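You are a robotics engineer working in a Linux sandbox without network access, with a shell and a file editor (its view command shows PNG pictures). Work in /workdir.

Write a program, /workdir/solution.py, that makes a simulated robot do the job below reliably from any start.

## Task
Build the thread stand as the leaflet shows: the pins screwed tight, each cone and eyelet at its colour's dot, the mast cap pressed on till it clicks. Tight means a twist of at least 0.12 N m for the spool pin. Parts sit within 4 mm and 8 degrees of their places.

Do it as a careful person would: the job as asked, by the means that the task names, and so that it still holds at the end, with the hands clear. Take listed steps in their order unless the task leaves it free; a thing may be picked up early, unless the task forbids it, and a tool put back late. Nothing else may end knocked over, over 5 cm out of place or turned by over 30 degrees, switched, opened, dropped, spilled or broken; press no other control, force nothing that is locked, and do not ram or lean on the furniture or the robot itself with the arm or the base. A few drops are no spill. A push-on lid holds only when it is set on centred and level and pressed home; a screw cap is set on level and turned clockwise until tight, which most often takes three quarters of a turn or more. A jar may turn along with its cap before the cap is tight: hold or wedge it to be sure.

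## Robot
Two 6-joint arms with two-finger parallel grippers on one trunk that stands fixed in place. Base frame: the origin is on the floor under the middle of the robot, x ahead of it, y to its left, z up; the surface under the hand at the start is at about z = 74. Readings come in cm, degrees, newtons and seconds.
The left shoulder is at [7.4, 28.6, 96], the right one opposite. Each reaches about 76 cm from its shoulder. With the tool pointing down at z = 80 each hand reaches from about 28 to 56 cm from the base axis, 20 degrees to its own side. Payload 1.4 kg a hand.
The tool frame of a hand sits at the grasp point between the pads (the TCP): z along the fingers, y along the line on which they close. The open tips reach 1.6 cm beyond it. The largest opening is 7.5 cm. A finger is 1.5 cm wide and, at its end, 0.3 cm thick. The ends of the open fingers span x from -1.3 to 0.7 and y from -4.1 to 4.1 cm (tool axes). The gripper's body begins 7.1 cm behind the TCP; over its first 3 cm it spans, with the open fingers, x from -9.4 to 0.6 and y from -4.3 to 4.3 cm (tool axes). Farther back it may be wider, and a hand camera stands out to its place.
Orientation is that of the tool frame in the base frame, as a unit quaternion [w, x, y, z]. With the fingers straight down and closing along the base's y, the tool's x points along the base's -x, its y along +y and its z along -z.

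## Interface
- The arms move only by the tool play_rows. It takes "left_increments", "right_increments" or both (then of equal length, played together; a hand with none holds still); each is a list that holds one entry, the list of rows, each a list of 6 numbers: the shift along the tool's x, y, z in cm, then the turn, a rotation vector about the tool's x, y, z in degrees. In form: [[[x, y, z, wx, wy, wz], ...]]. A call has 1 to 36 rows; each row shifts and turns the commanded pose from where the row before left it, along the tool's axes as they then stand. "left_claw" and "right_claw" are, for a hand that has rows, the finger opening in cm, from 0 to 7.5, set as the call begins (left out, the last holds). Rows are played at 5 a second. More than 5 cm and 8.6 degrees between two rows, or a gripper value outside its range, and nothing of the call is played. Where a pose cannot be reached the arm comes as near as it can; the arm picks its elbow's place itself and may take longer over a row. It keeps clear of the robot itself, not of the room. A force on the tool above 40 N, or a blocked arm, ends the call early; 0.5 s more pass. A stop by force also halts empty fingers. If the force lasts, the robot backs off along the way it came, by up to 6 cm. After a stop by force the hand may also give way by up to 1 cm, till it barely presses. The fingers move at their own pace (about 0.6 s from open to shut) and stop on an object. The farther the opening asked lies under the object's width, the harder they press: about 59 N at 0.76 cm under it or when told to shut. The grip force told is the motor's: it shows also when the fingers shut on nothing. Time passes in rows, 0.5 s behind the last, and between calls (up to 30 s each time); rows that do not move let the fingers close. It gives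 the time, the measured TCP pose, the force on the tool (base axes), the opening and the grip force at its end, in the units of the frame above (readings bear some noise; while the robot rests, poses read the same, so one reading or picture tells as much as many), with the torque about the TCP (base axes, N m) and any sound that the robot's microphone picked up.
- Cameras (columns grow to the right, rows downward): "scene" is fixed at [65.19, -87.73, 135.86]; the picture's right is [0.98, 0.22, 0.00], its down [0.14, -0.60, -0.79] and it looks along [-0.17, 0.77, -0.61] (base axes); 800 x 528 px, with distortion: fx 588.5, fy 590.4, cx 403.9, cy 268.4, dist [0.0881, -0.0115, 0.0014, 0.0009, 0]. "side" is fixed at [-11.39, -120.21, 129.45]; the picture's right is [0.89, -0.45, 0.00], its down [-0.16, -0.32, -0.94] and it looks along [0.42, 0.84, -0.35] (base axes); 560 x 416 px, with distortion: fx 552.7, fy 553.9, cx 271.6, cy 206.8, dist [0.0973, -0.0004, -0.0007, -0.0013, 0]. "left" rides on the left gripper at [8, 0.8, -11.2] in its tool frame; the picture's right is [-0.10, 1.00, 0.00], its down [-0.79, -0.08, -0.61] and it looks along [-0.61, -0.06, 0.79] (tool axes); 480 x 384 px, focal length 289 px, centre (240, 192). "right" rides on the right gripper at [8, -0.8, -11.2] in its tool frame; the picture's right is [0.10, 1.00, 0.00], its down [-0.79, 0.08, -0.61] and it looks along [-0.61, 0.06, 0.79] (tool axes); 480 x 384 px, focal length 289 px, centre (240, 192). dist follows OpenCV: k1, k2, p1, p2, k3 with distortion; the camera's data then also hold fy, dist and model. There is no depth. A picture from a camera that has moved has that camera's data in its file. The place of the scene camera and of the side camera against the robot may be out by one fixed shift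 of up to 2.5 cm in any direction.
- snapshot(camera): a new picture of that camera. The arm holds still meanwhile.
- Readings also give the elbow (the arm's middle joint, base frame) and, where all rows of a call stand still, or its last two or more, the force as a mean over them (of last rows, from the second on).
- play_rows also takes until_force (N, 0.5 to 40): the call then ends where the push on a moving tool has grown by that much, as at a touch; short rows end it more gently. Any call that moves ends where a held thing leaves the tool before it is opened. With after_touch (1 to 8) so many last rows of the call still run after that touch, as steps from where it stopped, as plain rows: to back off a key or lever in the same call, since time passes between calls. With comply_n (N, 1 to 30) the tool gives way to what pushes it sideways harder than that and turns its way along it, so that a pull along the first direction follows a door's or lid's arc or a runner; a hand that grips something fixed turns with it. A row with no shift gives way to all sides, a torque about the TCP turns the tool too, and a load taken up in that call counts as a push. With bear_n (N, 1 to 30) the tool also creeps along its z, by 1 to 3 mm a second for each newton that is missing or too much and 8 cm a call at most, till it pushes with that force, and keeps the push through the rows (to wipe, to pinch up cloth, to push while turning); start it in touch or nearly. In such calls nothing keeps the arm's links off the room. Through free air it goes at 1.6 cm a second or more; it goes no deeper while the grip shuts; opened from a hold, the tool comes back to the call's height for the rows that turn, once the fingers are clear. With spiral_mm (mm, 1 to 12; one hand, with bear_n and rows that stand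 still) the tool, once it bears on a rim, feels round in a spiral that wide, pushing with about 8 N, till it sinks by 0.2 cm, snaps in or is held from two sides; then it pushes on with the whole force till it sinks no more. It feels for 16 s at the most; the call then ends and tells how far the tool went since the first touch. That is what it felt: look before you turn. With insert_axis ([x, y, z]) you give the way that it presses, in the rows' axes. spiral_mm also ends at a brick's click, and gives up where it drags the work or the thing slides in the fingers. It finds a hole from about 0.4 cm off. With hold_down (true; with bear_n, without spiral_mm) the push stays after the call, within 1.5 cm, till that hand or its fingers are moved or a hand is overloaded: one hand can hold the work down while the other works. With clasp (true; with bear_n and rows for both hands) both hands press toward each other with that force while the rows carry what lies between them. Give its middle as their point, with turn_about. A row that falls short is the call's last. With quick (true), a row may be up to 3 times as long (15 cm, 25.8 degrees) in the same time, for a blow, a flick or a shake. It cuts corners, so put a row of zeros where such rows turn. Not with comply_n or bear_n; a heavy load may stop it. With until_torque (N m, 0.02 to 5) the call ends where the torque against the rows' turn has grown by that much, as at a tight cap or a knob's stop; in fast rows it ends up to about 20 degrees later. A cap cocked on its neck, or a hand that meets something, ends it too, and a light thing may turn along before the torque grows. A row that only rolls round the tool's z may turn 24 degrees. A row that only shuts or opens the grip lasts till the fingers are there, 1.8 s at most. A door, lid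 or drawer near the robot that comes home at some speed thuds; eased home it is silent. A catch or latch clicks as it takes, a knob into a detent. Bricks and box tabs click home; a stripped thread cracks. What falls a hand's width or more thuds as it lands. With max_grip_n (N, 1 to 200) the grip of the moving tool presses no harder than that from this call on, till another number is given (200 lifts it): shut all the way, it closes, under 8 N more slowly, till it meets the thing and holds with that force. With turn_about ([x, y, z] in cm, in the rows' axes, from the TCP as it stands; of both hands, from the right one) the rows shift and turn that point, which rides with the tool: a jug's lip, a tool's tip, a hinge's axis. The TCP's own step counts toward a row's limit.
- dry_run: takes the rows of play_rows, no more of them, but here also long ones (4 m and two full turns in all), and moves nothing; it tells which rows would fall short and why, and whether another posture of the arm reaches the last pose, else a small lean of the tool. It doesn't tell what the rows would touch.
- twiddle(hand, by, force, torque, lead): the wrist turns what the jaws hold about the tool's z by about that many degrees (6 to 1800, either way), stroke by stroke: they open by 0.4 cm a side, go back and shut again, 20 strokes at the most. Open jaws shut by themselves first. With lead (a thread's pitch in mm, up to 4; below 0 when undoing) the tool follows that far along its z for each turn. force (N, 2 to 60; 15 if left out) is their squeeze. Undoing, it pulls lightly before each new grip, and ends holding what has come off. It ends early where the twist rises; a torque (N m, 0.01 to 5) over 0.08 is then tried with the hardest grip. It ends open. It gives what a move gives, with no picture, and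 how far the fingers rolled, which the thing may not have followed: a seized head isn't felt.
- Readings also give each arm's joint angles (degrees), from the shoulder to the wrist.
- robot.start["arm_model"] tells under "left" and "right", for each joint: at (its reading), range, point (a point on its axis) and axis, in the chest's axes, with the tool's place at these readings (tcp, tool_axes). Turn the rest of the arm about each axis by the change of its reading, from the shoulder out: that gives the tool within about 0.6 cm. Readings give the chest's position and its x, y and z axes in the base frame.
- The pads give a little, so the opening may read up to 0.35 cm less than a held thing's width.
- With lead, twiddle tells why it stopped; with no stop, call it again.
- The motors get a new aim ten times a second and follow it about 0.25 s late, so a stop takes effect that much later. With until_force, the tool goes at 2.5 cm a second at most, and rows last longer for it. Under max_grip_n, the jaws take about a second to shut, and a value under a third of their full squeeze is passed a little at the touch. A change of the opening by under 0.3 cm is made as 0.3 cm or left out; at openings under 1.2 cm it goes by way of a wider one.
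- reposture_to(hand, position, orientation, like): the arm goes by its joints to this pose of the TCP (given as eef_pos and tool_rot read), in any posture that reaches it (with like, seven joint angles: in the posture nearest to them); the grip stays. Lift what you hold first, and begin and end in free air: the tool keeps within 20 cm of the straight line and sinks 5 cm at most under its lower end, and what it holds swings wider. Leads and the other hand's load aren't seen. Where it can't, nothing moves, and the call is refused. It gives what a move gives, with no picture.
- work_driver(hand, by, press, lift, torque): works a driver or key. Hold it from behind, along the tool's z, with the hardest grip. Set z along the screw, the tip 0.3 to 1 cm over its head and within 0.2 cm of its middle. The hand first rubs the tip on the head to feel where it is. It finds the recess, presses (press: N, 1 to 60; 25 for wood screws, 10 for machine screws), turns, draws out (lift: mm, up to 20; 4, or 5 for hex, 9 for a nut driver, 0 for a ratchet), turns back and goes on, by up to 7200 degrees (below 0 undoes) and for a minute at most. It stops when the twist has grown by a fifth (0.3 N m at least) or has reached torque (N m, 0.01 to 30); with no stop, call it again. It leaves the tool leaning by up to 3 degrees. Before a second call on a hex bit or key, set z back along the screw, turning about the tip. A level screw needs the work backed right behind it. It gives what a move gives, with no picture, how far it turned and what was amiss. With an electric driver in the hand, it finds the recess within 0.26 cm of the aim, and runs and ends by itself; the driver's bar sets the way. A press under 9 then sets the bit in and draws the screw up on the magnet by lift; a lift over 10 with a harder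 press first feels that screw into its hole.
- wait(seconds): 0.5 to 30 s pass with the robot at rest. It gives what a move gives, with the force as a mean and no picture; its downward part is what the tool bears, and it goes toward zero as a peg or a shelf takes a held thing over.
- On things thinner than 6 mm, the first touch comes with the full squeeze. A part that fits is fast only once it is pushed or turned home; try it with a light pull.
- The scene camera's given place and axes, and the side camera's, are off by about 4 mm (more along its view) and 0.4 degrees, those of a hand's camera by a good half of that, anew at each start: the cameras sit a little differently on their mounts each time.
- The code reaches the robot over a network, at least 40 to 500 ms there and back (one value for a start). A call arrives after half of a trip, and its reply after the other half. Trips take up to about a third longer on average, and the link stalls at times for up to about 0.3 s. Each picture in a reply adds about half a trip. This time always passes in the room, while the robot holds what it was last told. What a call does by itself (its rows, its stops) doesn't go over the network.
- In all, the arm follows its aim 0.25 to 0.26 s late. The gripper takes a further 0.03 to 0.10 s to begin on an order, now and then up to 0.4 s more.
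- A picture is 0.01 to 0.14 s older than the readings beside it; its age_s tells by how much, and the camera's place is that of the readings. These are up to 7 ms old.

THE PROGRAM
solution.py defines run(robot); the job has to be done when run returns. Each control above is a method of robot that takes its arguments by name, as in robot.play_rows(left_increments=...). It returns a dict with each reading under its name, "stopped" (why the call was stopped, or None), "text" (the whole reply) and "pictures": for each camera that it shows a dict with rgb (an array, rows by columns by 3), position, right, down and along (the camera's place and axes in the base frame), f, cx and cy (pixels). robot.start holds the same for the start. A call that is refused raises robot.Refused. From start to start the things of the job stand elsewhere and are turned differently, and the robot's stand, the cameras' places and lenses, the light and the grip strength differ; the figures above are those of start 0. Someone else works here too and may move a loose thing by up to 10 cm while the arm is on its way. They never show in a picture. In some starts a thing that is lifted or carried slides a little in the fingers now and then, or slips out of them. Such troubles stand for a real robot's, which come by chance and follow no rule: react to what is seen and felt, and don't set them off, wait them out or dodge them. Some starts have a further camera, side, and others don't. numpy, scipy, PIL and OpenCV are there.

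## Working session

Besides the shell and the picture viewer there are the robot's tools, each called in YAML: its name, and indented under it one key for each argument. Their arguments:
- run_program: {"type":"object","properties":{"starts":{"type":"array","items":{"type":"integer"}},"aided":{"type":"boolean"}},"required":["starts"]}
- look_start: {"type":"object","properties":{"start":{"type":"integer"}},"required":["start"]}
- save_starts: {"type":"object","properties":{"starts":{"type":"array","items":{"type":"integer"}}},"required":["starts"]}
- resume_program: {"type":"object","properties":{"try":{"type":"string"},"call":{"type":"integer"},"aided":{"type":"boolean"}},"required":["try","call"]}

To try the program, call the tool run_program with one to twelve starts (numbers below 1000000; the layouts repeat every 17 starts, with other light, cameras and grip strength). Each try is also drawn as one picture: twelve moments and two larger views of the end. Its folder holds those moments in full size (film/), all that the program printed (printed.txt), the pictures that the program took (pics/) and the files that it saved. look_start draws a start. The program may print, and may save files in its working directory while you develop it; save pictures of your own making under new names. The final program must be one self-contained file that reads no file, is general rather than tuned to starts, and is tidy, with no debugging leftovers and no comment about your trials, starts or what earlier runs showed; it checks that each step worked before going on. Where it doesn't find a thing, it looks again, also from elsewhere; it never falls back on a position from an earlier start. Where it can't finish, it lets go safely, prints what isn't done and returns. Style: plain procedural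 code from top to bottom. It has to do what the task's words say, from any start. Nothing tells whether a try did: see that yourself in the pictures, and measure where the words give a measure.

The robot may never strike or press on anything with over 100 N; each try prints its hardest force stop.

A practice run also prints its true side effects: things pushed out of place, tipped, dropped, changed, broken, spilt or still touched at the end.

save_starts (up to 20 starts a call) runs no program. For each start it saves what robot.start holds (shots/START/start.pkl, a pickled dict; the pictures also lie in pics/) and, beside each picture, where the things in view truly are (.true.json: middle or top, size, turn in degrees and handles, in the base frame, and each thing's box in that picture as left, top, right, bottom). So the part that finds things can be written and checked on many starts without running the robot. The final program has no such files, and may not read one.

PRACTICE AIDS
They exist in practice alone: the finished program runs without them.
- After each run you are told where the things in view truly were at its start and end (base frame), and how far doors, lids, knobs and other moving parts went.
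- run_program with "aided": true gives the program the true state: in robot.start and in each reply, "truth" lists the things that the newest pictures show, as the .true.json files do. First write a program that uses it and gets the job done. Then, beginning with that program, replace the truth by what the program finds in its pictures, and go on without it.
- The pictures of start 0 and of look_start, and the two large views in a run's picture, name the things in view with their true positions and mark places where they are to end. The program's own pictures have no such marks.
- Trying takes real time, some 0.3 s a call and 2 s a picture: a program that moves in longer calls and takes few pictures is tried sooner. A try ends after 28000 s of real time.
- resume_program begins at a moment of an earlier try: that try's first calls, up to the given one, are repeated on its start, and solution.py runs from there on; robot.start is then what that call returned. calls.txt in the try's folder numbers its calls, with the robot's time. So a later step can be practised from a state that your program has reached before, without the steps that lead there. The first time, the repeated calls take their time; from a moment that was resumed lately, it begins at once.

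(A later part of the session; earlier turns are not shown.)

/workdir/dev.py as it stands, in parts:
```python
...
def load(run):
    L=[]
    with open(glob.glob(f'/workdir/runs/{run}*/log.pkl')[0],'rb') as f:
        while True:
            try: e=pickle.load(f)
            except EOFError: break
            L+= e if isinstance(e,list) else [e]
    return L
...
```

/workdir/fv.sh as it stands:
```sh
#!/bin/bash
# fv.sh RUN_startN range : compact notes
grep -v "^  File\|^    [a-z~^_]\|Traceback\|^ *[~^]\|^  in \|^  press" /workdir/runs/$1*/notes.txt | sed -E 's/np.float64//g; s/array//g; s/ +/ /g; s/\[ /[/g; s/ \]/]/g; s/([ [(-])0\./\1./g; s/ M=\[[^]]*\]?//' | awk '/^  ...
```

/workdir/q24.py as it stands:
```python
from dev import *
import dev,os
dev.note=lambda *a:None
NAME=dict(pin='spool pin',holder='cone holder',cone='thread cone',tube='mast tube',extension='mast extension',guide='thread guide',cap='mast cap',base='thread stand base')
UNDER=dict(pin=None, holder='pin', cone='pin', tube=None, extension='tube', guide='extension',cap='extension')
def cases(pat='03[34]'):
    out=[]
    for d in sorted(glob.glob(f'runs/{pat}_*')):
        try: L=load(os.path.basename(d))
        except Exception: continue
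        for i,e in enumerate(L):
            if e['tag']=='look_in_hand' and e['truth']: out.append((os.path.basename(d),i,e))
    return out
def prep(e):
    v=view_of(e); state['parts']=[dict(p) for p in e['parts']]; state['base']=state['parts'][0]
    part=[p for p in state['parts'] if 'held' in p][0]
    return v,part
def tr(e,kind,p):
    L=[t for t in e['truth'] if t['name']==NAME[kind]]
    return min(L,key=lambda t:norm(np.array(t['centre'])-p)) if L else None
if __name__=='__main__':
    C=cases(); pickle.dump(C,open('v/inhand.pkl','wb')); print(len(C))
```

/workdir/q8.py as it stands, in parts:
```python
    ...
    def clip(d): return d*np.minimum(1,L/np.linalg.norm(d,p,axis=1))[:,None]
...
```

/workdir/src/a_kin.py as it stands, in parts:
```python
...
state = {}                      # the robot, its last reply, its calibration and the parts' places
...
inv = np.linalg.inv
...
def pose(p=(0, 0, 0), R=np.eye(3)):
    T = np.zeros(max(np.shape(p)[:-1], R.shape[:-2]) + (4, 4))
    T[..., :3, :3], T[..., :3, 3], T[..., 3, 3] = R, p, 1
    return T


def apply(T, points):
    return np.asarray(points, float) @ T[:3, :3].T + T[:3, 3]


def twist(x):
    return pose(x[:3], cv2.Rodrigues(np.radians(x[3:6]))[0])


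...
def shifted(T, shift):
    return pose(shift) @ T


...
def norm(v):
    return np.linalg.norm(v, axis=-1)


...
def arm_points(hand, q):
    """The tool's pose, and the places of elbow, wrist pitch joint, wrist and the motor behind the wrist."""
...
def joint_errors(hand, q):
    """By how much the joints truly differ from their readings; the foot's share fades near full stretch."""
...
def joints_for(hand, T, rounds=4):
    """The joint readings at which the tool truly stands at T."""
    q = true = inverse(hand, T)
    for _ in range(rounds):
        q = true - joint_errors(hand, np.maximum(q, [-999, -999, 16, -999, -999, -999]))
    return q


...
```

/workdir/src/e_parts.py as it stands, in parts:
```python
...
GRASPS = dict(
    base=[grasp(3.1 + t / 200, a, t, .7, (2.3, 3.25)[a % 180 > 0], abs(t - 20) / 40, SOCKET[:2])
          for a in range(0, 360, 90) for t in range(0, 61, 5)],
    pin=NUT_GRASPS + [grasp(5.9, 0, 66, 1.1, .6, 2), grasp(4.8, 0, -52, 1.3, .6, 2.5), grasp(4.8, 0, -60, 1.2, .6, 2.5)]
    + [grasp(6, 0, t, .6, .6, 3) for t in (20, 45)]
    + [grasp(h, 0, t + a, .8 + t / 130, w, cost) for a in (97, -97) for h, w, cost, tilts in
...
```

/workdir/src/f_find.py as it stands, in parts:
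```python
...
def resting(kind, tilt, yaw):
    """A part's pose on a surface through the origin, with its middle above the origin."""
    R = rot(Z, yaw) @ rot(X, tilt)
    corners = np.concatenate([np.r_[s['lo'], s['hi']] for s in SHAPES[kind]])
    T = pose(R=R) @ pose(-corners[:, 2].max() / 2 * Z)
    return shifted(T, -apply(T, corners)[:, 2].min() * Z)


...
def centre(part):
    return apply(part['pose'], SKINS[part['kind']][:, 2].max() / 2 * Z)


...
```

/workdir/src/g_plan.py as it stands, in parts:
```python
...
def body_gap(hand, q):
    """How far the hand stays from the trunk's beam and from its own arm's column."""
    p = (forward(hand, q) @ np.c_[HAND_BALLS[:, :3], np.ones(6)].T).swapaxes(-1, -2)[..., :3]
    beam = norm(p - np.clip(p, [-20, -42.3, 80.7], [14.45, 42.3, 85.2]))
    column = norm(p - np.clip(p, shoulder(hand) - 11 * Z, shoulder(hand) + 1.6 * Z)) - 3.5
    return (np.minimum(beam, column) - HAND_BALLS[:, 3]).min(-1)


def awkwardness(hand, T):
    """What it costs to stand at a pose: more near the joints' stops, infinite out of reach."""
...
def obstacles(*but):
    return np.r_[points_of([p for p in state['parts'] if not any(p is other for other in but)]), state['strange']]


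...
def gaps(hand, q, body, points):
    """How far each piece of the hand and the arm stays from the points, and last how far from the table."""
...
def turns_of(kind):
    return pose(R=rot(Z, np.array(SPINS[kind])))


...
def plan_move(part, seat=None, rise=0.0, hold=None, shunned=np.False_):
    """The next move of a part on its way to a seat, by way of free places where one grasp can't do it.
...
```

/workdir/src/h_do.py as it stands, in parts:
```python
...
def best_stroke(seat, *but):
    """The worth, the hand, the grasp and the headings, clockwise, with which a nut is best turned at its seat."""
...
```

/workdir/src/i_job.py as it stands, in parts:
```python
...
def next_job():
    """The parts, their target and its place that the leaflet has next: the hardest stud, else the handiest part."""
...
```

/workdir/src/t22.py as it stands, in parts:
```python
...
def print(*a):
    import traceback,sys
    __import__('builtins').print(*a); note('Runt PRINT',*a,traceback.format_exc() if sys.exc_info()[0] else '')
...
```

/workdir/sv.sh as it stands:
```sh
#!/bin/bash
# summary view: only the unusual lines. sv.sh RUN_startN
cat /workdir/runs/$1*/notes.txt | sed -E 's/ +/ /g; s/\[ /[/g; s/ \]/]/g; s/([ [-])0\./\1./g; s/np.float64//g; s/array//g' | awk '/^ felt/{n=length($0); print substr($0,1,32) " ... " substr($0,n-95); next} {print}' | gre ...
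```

run_program:
  starts: [126,127,128,129,130,131,132,139]

```text
start 126: the program ran to its end; ended at 2031 s after 969 calls; force stops 0; side effects: none; picture: runs/055_start126/film.png
truly, at the start (base frame, cm): thread stand base middle [47.7, -8.0, 76.2], turned -94.0 degrees; cone holder middle [56.4, 23.2, 76.2], turned -176.0 degrees; thread cone middle [60.0, -47.0, 79.5], turned 135.0 degrees; cone holder middle [30.7, 24.5, 76.2], turned -80.0 degrees; thread cone middle [41.2, -44.5, 79.5], turned -11.0 degrees; cone holder middle [51.7, 36.3, 76.2], turned 179.0 degrees; thread cone middle [53.9, -36.0, 79.5], turned 13.0 degrees; cone holder middle [61.7, -11.5, 76.2], turned -70.0 degrees; thread cone middle [45.4, -31.2, 79.5], turned -75.0 degrees; mast tube middle [29.8, -38.3, 81.0], turned -66.0 degrees; mast extension middle [32.4, -44.2, 81.1], turned -66.0 degrees; thread guide middle [30.1, -12.0, 74.7], turned -124.0 degrees; spool pin middle [33.3, 5.7, 74.7], turned -40.0 degrees; spool pin middle [27.6, 14.5, 74.7], turned 40.0 degrees; spool pin middle [37.2, 13.6, 74.7], turned 2.0 degrees; spool pin middle [33.1, 35.1, 74.7], turned 25.0 degrees
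truly, at the end (base frame, cm): thread stand base middle [47.6, -8.0, 76.2], turned -94.0 degrees; cone holder middle [47.1, -3.9, 79.2], turned 164.0 degrees; thread cone middle [47.7, 4.1, 82.8], turned -154.0 degrees; cone holder middle [46.6, -11.9, 79.2], turned -113.0 degrees; thread cone middle [47.2, -3.9, 82.8], turned 15.0 degrees; cone holder middle [47.6, 4.1, 79.2], turned 148.0 degrees; thread cone middle [46.6, -11.8, 82.8], turned 41.0 degrees; cone holder middle [46.0, -19.8, 79.2], turned -90.0 degrees; thread cone middle [46.1, -19.8, 82.8], turned -63.0 degrees; mast tube middle [52.0, -8.2, 81.8], turned 86.0 degrees; mast extension middle [52.0, -8.3, 92.0], turned 87.0 degrees; thread guide middle [51.6, -8.2, 96.8], turned -94.0 degrees; spool pin middle [46.5, -11.9, 79.6], turned -71.0 degrees; spool pin middle [47.6, 4.1, 79.6], turned 120.0 degrees; spool pin middle [46.0, -19.9, 79.6], turned 117.0 degrees; spool pin middle [47.1, -3.9, 79.6], turned 132.0 degrees
The thread stand is built.

start 127: the program ran to its end; ended at 1959 s after 1133 calls; force stops 0; side effects: none; picture: runs/055_start127/film.png
truly, at the start (base frame, cm): thread stand base middle [54.1, -18.2, 76.2], turned 76.0 degrees; cone holder middle [38.6, 5.1, 76.2], turned 75.0 degrees; thread cone middle [74.9, -45.0, 79.5], turned -2.0 degrees; cone holder middle [72.7, 11.2, 76.2], turned 140.0 degrees; thread cone middle [61.0, -51.0, 79.5], turned 125.0 degrees; cone holder middle [44.3, 32.9, 76.2], turned -126.0 degrees; thread cone middle [60.2, -41.4, 79.5], turned 94.0 degrees; cone holder middle [62.2, 6.1, 76.2], turned -135.0 degrees; thread cone middle [47.6, -47.8, 79.5], turned -126.0 degrees; mast tube middle [35.1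, -43.3, 81.0], turned -97.0 degrees; mast extension middle [34.3, -49.6, 81.1], turned -97.0 degrees; thread guide middle [34.9, -14.0, 74.7], turned -94.0 degrees; spool pin middle [48.4, 4.2, 74.7], turned -24.0 degrees; spool pin middle [46.5, 18.6, 74.7], turned -88.0 degrees; spool pin middle [37.2, 17.1, 74.7], turned -168.0 degrees; spool pin middle [30.8, 29.9, 74.7], turned -146.0 degrees
truly, at the end (base frame, cm): thread stand base middle [53.7, -18.1, 76.2], turned 75.0 degrees; cone holder middle [51.5, -29.9, 79.2], turned 37.0 degrees; thread cone middle [51.6, -29.8, 82.8], turned 13.0 degrees; cone holder middle [55.6, -14.4, 79.2], turned 106.0 degrees; thread cone middle [53.5, -22.1, 82.8], turned 171.0 degrees; cone holder middle [57.7, -6.7, 79.2], turned -155.0 degrees; thread cone middle [55.6, -14.4, 82.8], turned 125.0 degrees; cone holder middle [53.5, -22.1, 79.2], turned -165.0 degrees; thread cone middle [57.7, -6.6, 82.8], turned -80.0 degrees; mast tube middle [49.5, -17.0, 81.9], turned 74.0 degrees; mast extension middle [49.5, -16.9, 92.0], turned 73.0 degrees; thread guide middle [49.9, -17.1, 96.8], turned 75.0 degrees; spool pin middle [51.4, -29.9, 79.6], turned 66.0 degrees; spool pin middle [55.5, -14.4, 79.6], turned 123.0 degrees; spool pin middle [57.6, -6.7, 79.6], turned -133.0 degrees; mast cap middle [49.5, -16.9, 98.5], turned -11.0 degrees
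The thread stand is built.

start 128: the program ran to its end; ended at 1939 s after 973 calls; force stops 0; side effects: none; picture: runs/055_start128/film.png
truly, at the start (base frame, cm): thread stand base middle [53.0, -11.0, 76.2], turned -90.0 degrees; cone holder middle [30.7, -3.6, 76.2], turned -6.0 degrees; thread cone middle [59.0, -52.0, 79.5], turned -131.0 degrees; cone holder middle [71.7, 23.8, 76.2], turned -63.0 degrees; thread cone middle [42.7, -52.2, 79.5], turned -130.0 degrees; cone holder middle [59.0, 12.1, 76.2], turned 43.0 degrees; thread cone middle [66.9, -35.8, 79.5], turned 83.0 degrees; cone holder middle [40.9, 35.1, 76.2], turned -129.0 degrees; thread cone middle [51.1, -39.2, 79.5], turned -96.0 degrees; mast tube middle [36.4, -36.0, 81.0], turned -89.0 degrees; mast extension middle [36.4, -42.4, 81.1], turned -89.0 degrees; thread guide middle [37.6, -11.0, 74.7], turned -90.0 degrees; spool pin middle [42.1, -4.1, 74.7], turned -88.0 degrees; spool pin middle [44.7, 12.9, 74.7], turned 89.0 degrees; spool pin middle [33.6, 9.0, 74.7], turned -132.0 degrees; spool pin middle [52.8, 19.1, 74.7], turned -173.0 degrees
truly, at the end (base frame, cm): thread stand base middle [53.0, -11.0, 76.2], turned -90.0 degrees; cone holder middle [52.1, 1.1, 79.2], turned 27.0 degrees; thread cone middle [52.1, 1.1, 82.8], turned -101.0 degrees; cone holder middle [52.2, -22.9, 79.2], turned -109.0 degrees; thread cone middle [52.1, -6.9, 82.8], turned -71.0 degrees; cone holder middle [52.2, -14.9, 79.2], turned 15.0 degrees; thread cone middle [52.2, -14.9, 82.8], turned 115.0 degrees; cone holder middle [52.1, -6.9, 79.2], turned 170.0 degrees; thread cone middle [52.2, -22.9, 82.8], turned -52.0 degrees; mast tube middle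 [57.4, -11.0, 81.8], turned -90.0 degrees; mast extension middle [57.4, -11.0, 92.0], turned -90.0 degrees; thread guide middle [57.0, -11.0, 96.8], turned -90.0 degrees; spool pin middle [52.2, -23.0, 79.6], turned 170.0 degrees; spool pin middle [52.2, 1.0, 79.6], turned 171.0 degrees; spool pin middle [52.2, -7.0, 79.6], turned 117.0 degrees; spool pin middle [52.2, -15.0, 79.6], turned 19.0 degrees
The thread stand is built.

start 129: the program ran to its end; ended at 1707 s after 1005 calls; force stops 0; side effects: none; picture: runs/055_start129/film.png
truly, at the start (base frame, cm): thread stand base middle [51.7, -10.1, 76.2], turned -96.0 degrees; cone holder middle [49.6, 25.3, 76.2], turned -66.0 degrees; thread cone middle [58.1, -45.0, 79.5], turned -51.0 degrees; cone holder middle [69.7, 6.1, 76.2], turned -48.0 degrees; thread cone middle [48.4, -60.4, 79.5], turned -66.0 degrees; cone holder middle [37.2, 5.0, 76.2], turned 135.0 degrees; thread cone middle [54.7, -32.5, 79.5], turned -69.0 degrees; cone holder middle [65.0, 30.2, 76.2], turned -109.0 degrees; thread cone middle [47.1, -42.4, 79.5], turned 111.0 degrees; mast tube middle [29.8, -41.2, 81.0], turned -66.0 degrees; mast extension middle [32.4, -47.1, 81.1], turned -66.0 degrees; thread guide middle [26.1, -4.1, 74.7], turned 88.0 degrees; spool pin middle [36.6, -7.7, 74.7], turned 35.0 degrees; spool pin middle [32.2, 14.7, 74.7], turned 148.0 degrees; spool pin middle [30.3, 19.3, 74.7], turned -147.0 degrees; spool pin middle [33.9, 26.7, 74.7], turned 15.0 degrees
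truly, at the end (base frame, cm): thread stand base middle [51.7, -10.0, 76.2], turned -96.0 degrees; cone holder middle [52.1, 2.0, 79.2], turned -87.0 degrees; thread cone middle [52.0, 1.9, 82.8], turned -28.0 degrees; cone holder middle [49.6, -21.9, 79.2], turned -67.0 degrees; thread cone middle [51.4, -5.9, 82.8], turned -27.0 degrees; cone holder middle [51.3, -5.9, 79.2], turned 115.0 degrees; thread cone middle [50.6, -14.0, 82.8], turned -46.0 degrees; cone holder middle [50.5, -13.9, 79.2], turned -145.0 degrees; thread cone middle [49.7, -21.9, 82.8], turned 135.0 degrees; mast tube middle [56.0, -10.5, 81.8], turned -97.0 degrees; mast extension middle [56.0, -10.5, 92.0], turned 83.0 degrees; thread guide middle [55.6, -10.5, 96.8], turned -96.0 degrees; spool pin middle [52.2, 2.0, 79.6], turned -116.0 degrees; spool pin middle [50.4, -13.9, 79.6], turned 110.0 degrees; spool pin middle [49.6, -21.9, 79.6], turned 94.0 degrees; spool pin middle [51.3, -6.0, 79.6], turned 120.0 degrees
The thread stand is built.

start 130: the program ran to its end; ended at 2062 s after 1030 calls; force stops 0; side effects: none; picture: runs/055_start130/film.png
truly, at the start (base frame, cm): thread stand base middle [53.3, -10.9, 76.2], turned -87.0 degrees; cone holder middle [70.1, 17.5, 76.2], turned 62.0 degrees; thread cone middle [57.6, -56.9, 79.5], turned -165.0 degrees; cone holder middle [41.5, 28.9, 76.2], turned -85.0 degrees; thread cone middle [47.3, -53.8, 79.5], turned -23.0 degrees; cone holder middle [63.7, 29.0, 76.2], turned -138.0 degrees; thread cone middle [52.3, -35.4, 79.5], turned 103.0 degrees; cone holder middle [28.5, 38.8, 76.2], turned 62.0 degrees; thread cone middle [43.7, -36.7, 79.5], turned -66.0 degrees; mast tube middle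 [29.1, -42.8, 81.0], turned -65.0 degrees; mast extension middle [31.8, -48.6, 81.1], turned -65.0 degrees; thread guide middle [25.4, -15.0, 74.7], turned 99.0 degrees; spool pin middle [35.9, -3.1, 74.7], turned 161.0 degrees; spool pin middle [43.9, 13.1, 74.7], turned 54.0 degrees; spool pin middle [32.5, 17.7, 74.7], turned 100.0 degrees; spool pin middle [29.3, 27.4, 74.7], turned -174.0 degrees
truly, at the end (base frame, cm): thread stand base middle [53.0, -10.9, 76.2], turned -87.0 degrees; cone holder middle [53.0, -22.9, 79.2], turned 36.0 degrees; thread cone middle [51.4, 1.1, 82.8], turned -117.0 degrees; cone holder middle [51.5, 1.0, 79.2], turned -114.0 degrees; thread cone middle [52.0, -7.0, 82.8], turned 52.0 degrees; cone holder middle [52.0, -7.0, 79.2], turned -153.0 degrees; thread cone middle [52.6, -14.9, 82.8], turned 121.0 degrees; cone holder middle [52.5, -14.9, 79.2], turned 4.0 degrees; thread cone middle [53.1, -23.0, 82.8], turned -46.0 degrees; mast tube middle [57.4, -10.6, 81.8], turned -87.0 degrees; mast extension middle [57.4, -10.6, 92.0], turned -86.0 degrees; thread guide middle [57.0, -10.6, 96.8], turned -87.0 degrees; spool pin middle [51.5, 1.0, 79.6], turned -84.0 degrees; spool pin middle [52.0, -7.0, 79.6], turned 121.0 degrees; spool pin middle [52.5, -14.9, 79.6], turned 35.0 degrees; spool pin middle [53.0, -22.9, 79.6], turned 101.0 degrees
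The thread stand is built.

start 131: the program ran to its end; ended at 1793 s after 1025 calls; force stops 0; side effects: none; picture: runs/055_start131/film.png
truly, at the start (base frame, cm): thread stand base middle [52.8, -10.1, 76.2], turned -155.0 degrees; cone holder middle [32.1, 39.4, 76.2], turned -165.0 degrees; thread cone middle [58.3, -43.4, 79.5], turned -132.0 degrees; cone holder middle [44.8, 36.1, 76.2], turned -12.0 degrees; thread cone middle [45.2, -42.4, 79.5], turned -31.0 degrees; cone holder middle [55.5, 13.7, 76.2], turned 3.0 degrees; thread cone middle [65.7, -29.0, 79.5], turned 130.0 degrees; cone holder middle [67.9, 13.3, 76.2], turned 52.0 degrees; thread cone middle [44.2, -29.7, 79.5], turned -110.0 degrees; mast tube middle [33.0, -36.1, 81.0], turned -88.0 degrees; mast extension middle [33.2, -42.5, 81.1], turned -88.0 degrees; thread guide middle [29.6, 0.2, 74.7], turned 85.0 degrees; spool pin middle [38.9, 13.5, 74.7], turned -107.0 degrees; spool pin middle [32.5, 22.2, 74.7], turned 65.0 degrees; spool pin middle [50.9, 25.2, 74.7], turned 132.0 degrees; spool pin middle [28.9, 27.4, 74.7], turned -85.0 degrees
truly, at the end (base frame, cm): thread stand base middle [48.3, -12.5, 76.2], turned -155.0 degrees; cone holder middle [44.4, -13.5, 79.2], turned 99.0 degrees; thread cone middle [59.0, -6.7, 82.8], turned -110.0 degrees; cone holder middle [51.6, -10.1, 79.2], turned -62.0 degrees; thread cone middle [51.7, -10.0, 82.8], turned 9.0 degrees; cone holder middle [58.9, -6.7, 79.2], turned -16.0 degrees; thread cone middle [44.5, -13.5, 82.8], turned 154.0 degrees; cone holder middle [37.1, -16.8, 79.2], turned 16.0 degrees; thread cone middle [37.1, -16.9, 82.8], turned -86.0 degrees; mast tube middle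 [50.1, -16.5, 81.8], turned 25.0 degrees; mast extension middle [50.2, -16.5, 92.0], turned 25.0 degrees; thread guide middle [50.0, -16.1, 96.8], turned -155.0 degrees; spool pin middle [58.8, -6.7, 79.6], turned 175.0 degrees; spool pin middle [37.1, -16.9, 79.6], turned 49.0 degrees; spool pin middle [51.6, -10.1, 79.6], turned 37.0 degrees; spool pin middle [44.3, -13.5, 79.6], turned 126.0 degrees
The thread stand is built.

start 132: the program ran to its end; ended at 1822 s after 1014 calls; force stops 0; side effects: none; picture: runs/055_start132/film.png
truly, at the start (base frame, cm): thread stand base middle [53.0, -11.9, 76.2], turned -89.0 degrees; cone holder middle [66.9, -14.0, 76.2], turned 19.0 degrees; thread cone middle [57.0, -49.6, 79.5], turned 40.0 degrees; cone holder middle [65.2, 16.8, 76.2], turned -133.0 degrees; thread cone middle [56.8, -60.0, 79.5], turned -4.0 degrees; cone holder middle [36.5, 37.2, 76.2], turned -162.0 degrees; thread cone middle [65.3, -34.3, 79.5], turned 148.0 degrees; cone holder middle [51.7, 13.5, 76.2], turned -135.0 degrees; thread cone middle [49.9, -40.0, 79.5], turned 76.0 degrees; mast tube middle [36.5, -37.8, 81.0], turned -73.0 degrees; mast extension middle [38.4, -43.9, 81.1], turned -73.0 degrees; thread guide middle [39.1, -14.3, 74.7], turned 82.0 degrees; spool pin middle [35.3, 3.2, 74.7], turned -175.0 degrees; spool pin middle [36.4, 11.0, 74.7], turned -174.0 degrees; spool pin middle [40.4, 19.7, 74.7], turned -136.0 degrees; spool pin middle [55.8, 27.5, 74.7], turned -77.0 degrees
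truly, at the end (base frame, cm): thread stand base middle [52.7, -11.9, 76.2], turned -89.0 degrees; cone holder middle [52.0, -15.8, 79.2], turned 11.0 degrees; thread cone middle [51.7, 0.1, 82.8], turned 68.0 degrees; cone holder middle [52.2, -23.9, 79.2], turned -136.0 degrees; thread cone middle [51.8, -8.0, 82.8], turned 19.0 degrees; cone holder middle [51.7, 0.1, 79.2], turned 152.0 degrees; thread cone middle [52.1, -15.8, 82.8], turned 165.0 degrees; cone holder middle [51.8, -7.9, 79.2], turned -169.0 degrees; thread cone middle [52.3, -23.9, 82.8], turned 106.0 degrees; mast tube middle [57.1, -11.8, 81.8], turned -90.0 degrees; mast extension middle [57.1, -11.8, 92.0], turned -90.0 degrees; thread guide middle [56.7, -11.9, 96.8], turned -89.0 degrees; spool pin middle [51.9, -7.9, 79.6], turned 135.0 degrees; spool pin middle [52.0, -15.9, 79.6], turned -166.0 degrees; spool pin middle [51.7, 0.1, 79.6], turned 158.0 degrees; spool pin middle [52.1, -23.9, 79.6], turned 108.0 degrees
The thread stand is built.

start 139: the program ran to its end; ended at 2271 s after 1092 calls; force stops 0; side effects: none; picture: runs/055_start139/film.png
truly, at the start (base frame, cm): thread stand base middle [65.5, -3.3, 76.2], turned -81.0 degrees; cone holder middle [36.9, 10.1, 76.2], turned -92.0 degrees; thread cone middle [70.6, -26.2, 79.5], turned -93.0 degrees; cone holder middle [49.4, 42.5, 76.2], turned -157.0 degrees; thread cone middle [61.5, -44.5, 79.5], turned 35.0 degrees; cone holder middle [63.6, 22.2, 76.2], turned -21.0 degrees; thread cone middle [62.0, -27.0, 79.5], turned -86.0 degrees; cone holder middle [67.9, 41.0, 76.2], turned -46.0 degrees; thread cone middle [50.5, -17.4, 79.5], turned 61.0 degrees; mast tube middle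 [38.5, -24.7, 81.0], turned -80.0 degrees; mast extension middle [39.6, -31.0, 81.1], turned -80.0 degrees; thread guide middle [42.6, -1.0, 74.7], turned -90.0 degrees; spool pin middle [48.7, 11.8, 74.7], turned 137.0 degrees; spool pin middle [47.1, 20.1, 74.7], turned 37.0 degrees; spool pin middle [40.1, 21.3, 74.7], turned -77.0 degrees; spool pin middle [44.0, 33.1, 74.7], turned -45.0 degrees
truly, at the end (base frame, cm): thread stand base middle [53.3, -11.8, 76.2], turned -80.0 degrees; cone holder middle [51.7, -8.1, 79.2], turned -112.0 degrees; thread cone middle [50.3, -0.1, 82.8], turned -68.0 degrees; cone holder middle [50.3, -0.1, 79.2], turned 154.0 degrees; thread cone middle [51.7, -8.1, 82.8], turned 75.0 degrees; cone holder middle [54.6, -23.8, 79.2], turned -101.0 degrees; thread cone middle [53.3, -16.0, 82.8], turned -76.0 degrees; cone holder middle [53.2, -15.9, 79.2], turned -112.0 degrees; thread cone middle [54.7, -23.7, 82.8], turned 88.0 degrees; mast tube middle [57.6, -11.1, 81.8], turned -79.0 degrees; mast extension middle [57.6, -11.1, 92.0], turned -78.0 degrees; thread guide middle [57.2, -11.1, 96.8], turned -78.0 degrees; spool pin middle [50.3, -0.2, 79.6], turned -156.0 degrees; spool pin middle [53.2, -15.9, 79.6], turned 104.0 degrees; spool pin middle [51.8, -8.1, 79.6], turned 130.0 degrees; spool pin middle [54.6, -23.8, 79.6], turned 115.0 degrees
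The thread stand is built.
```

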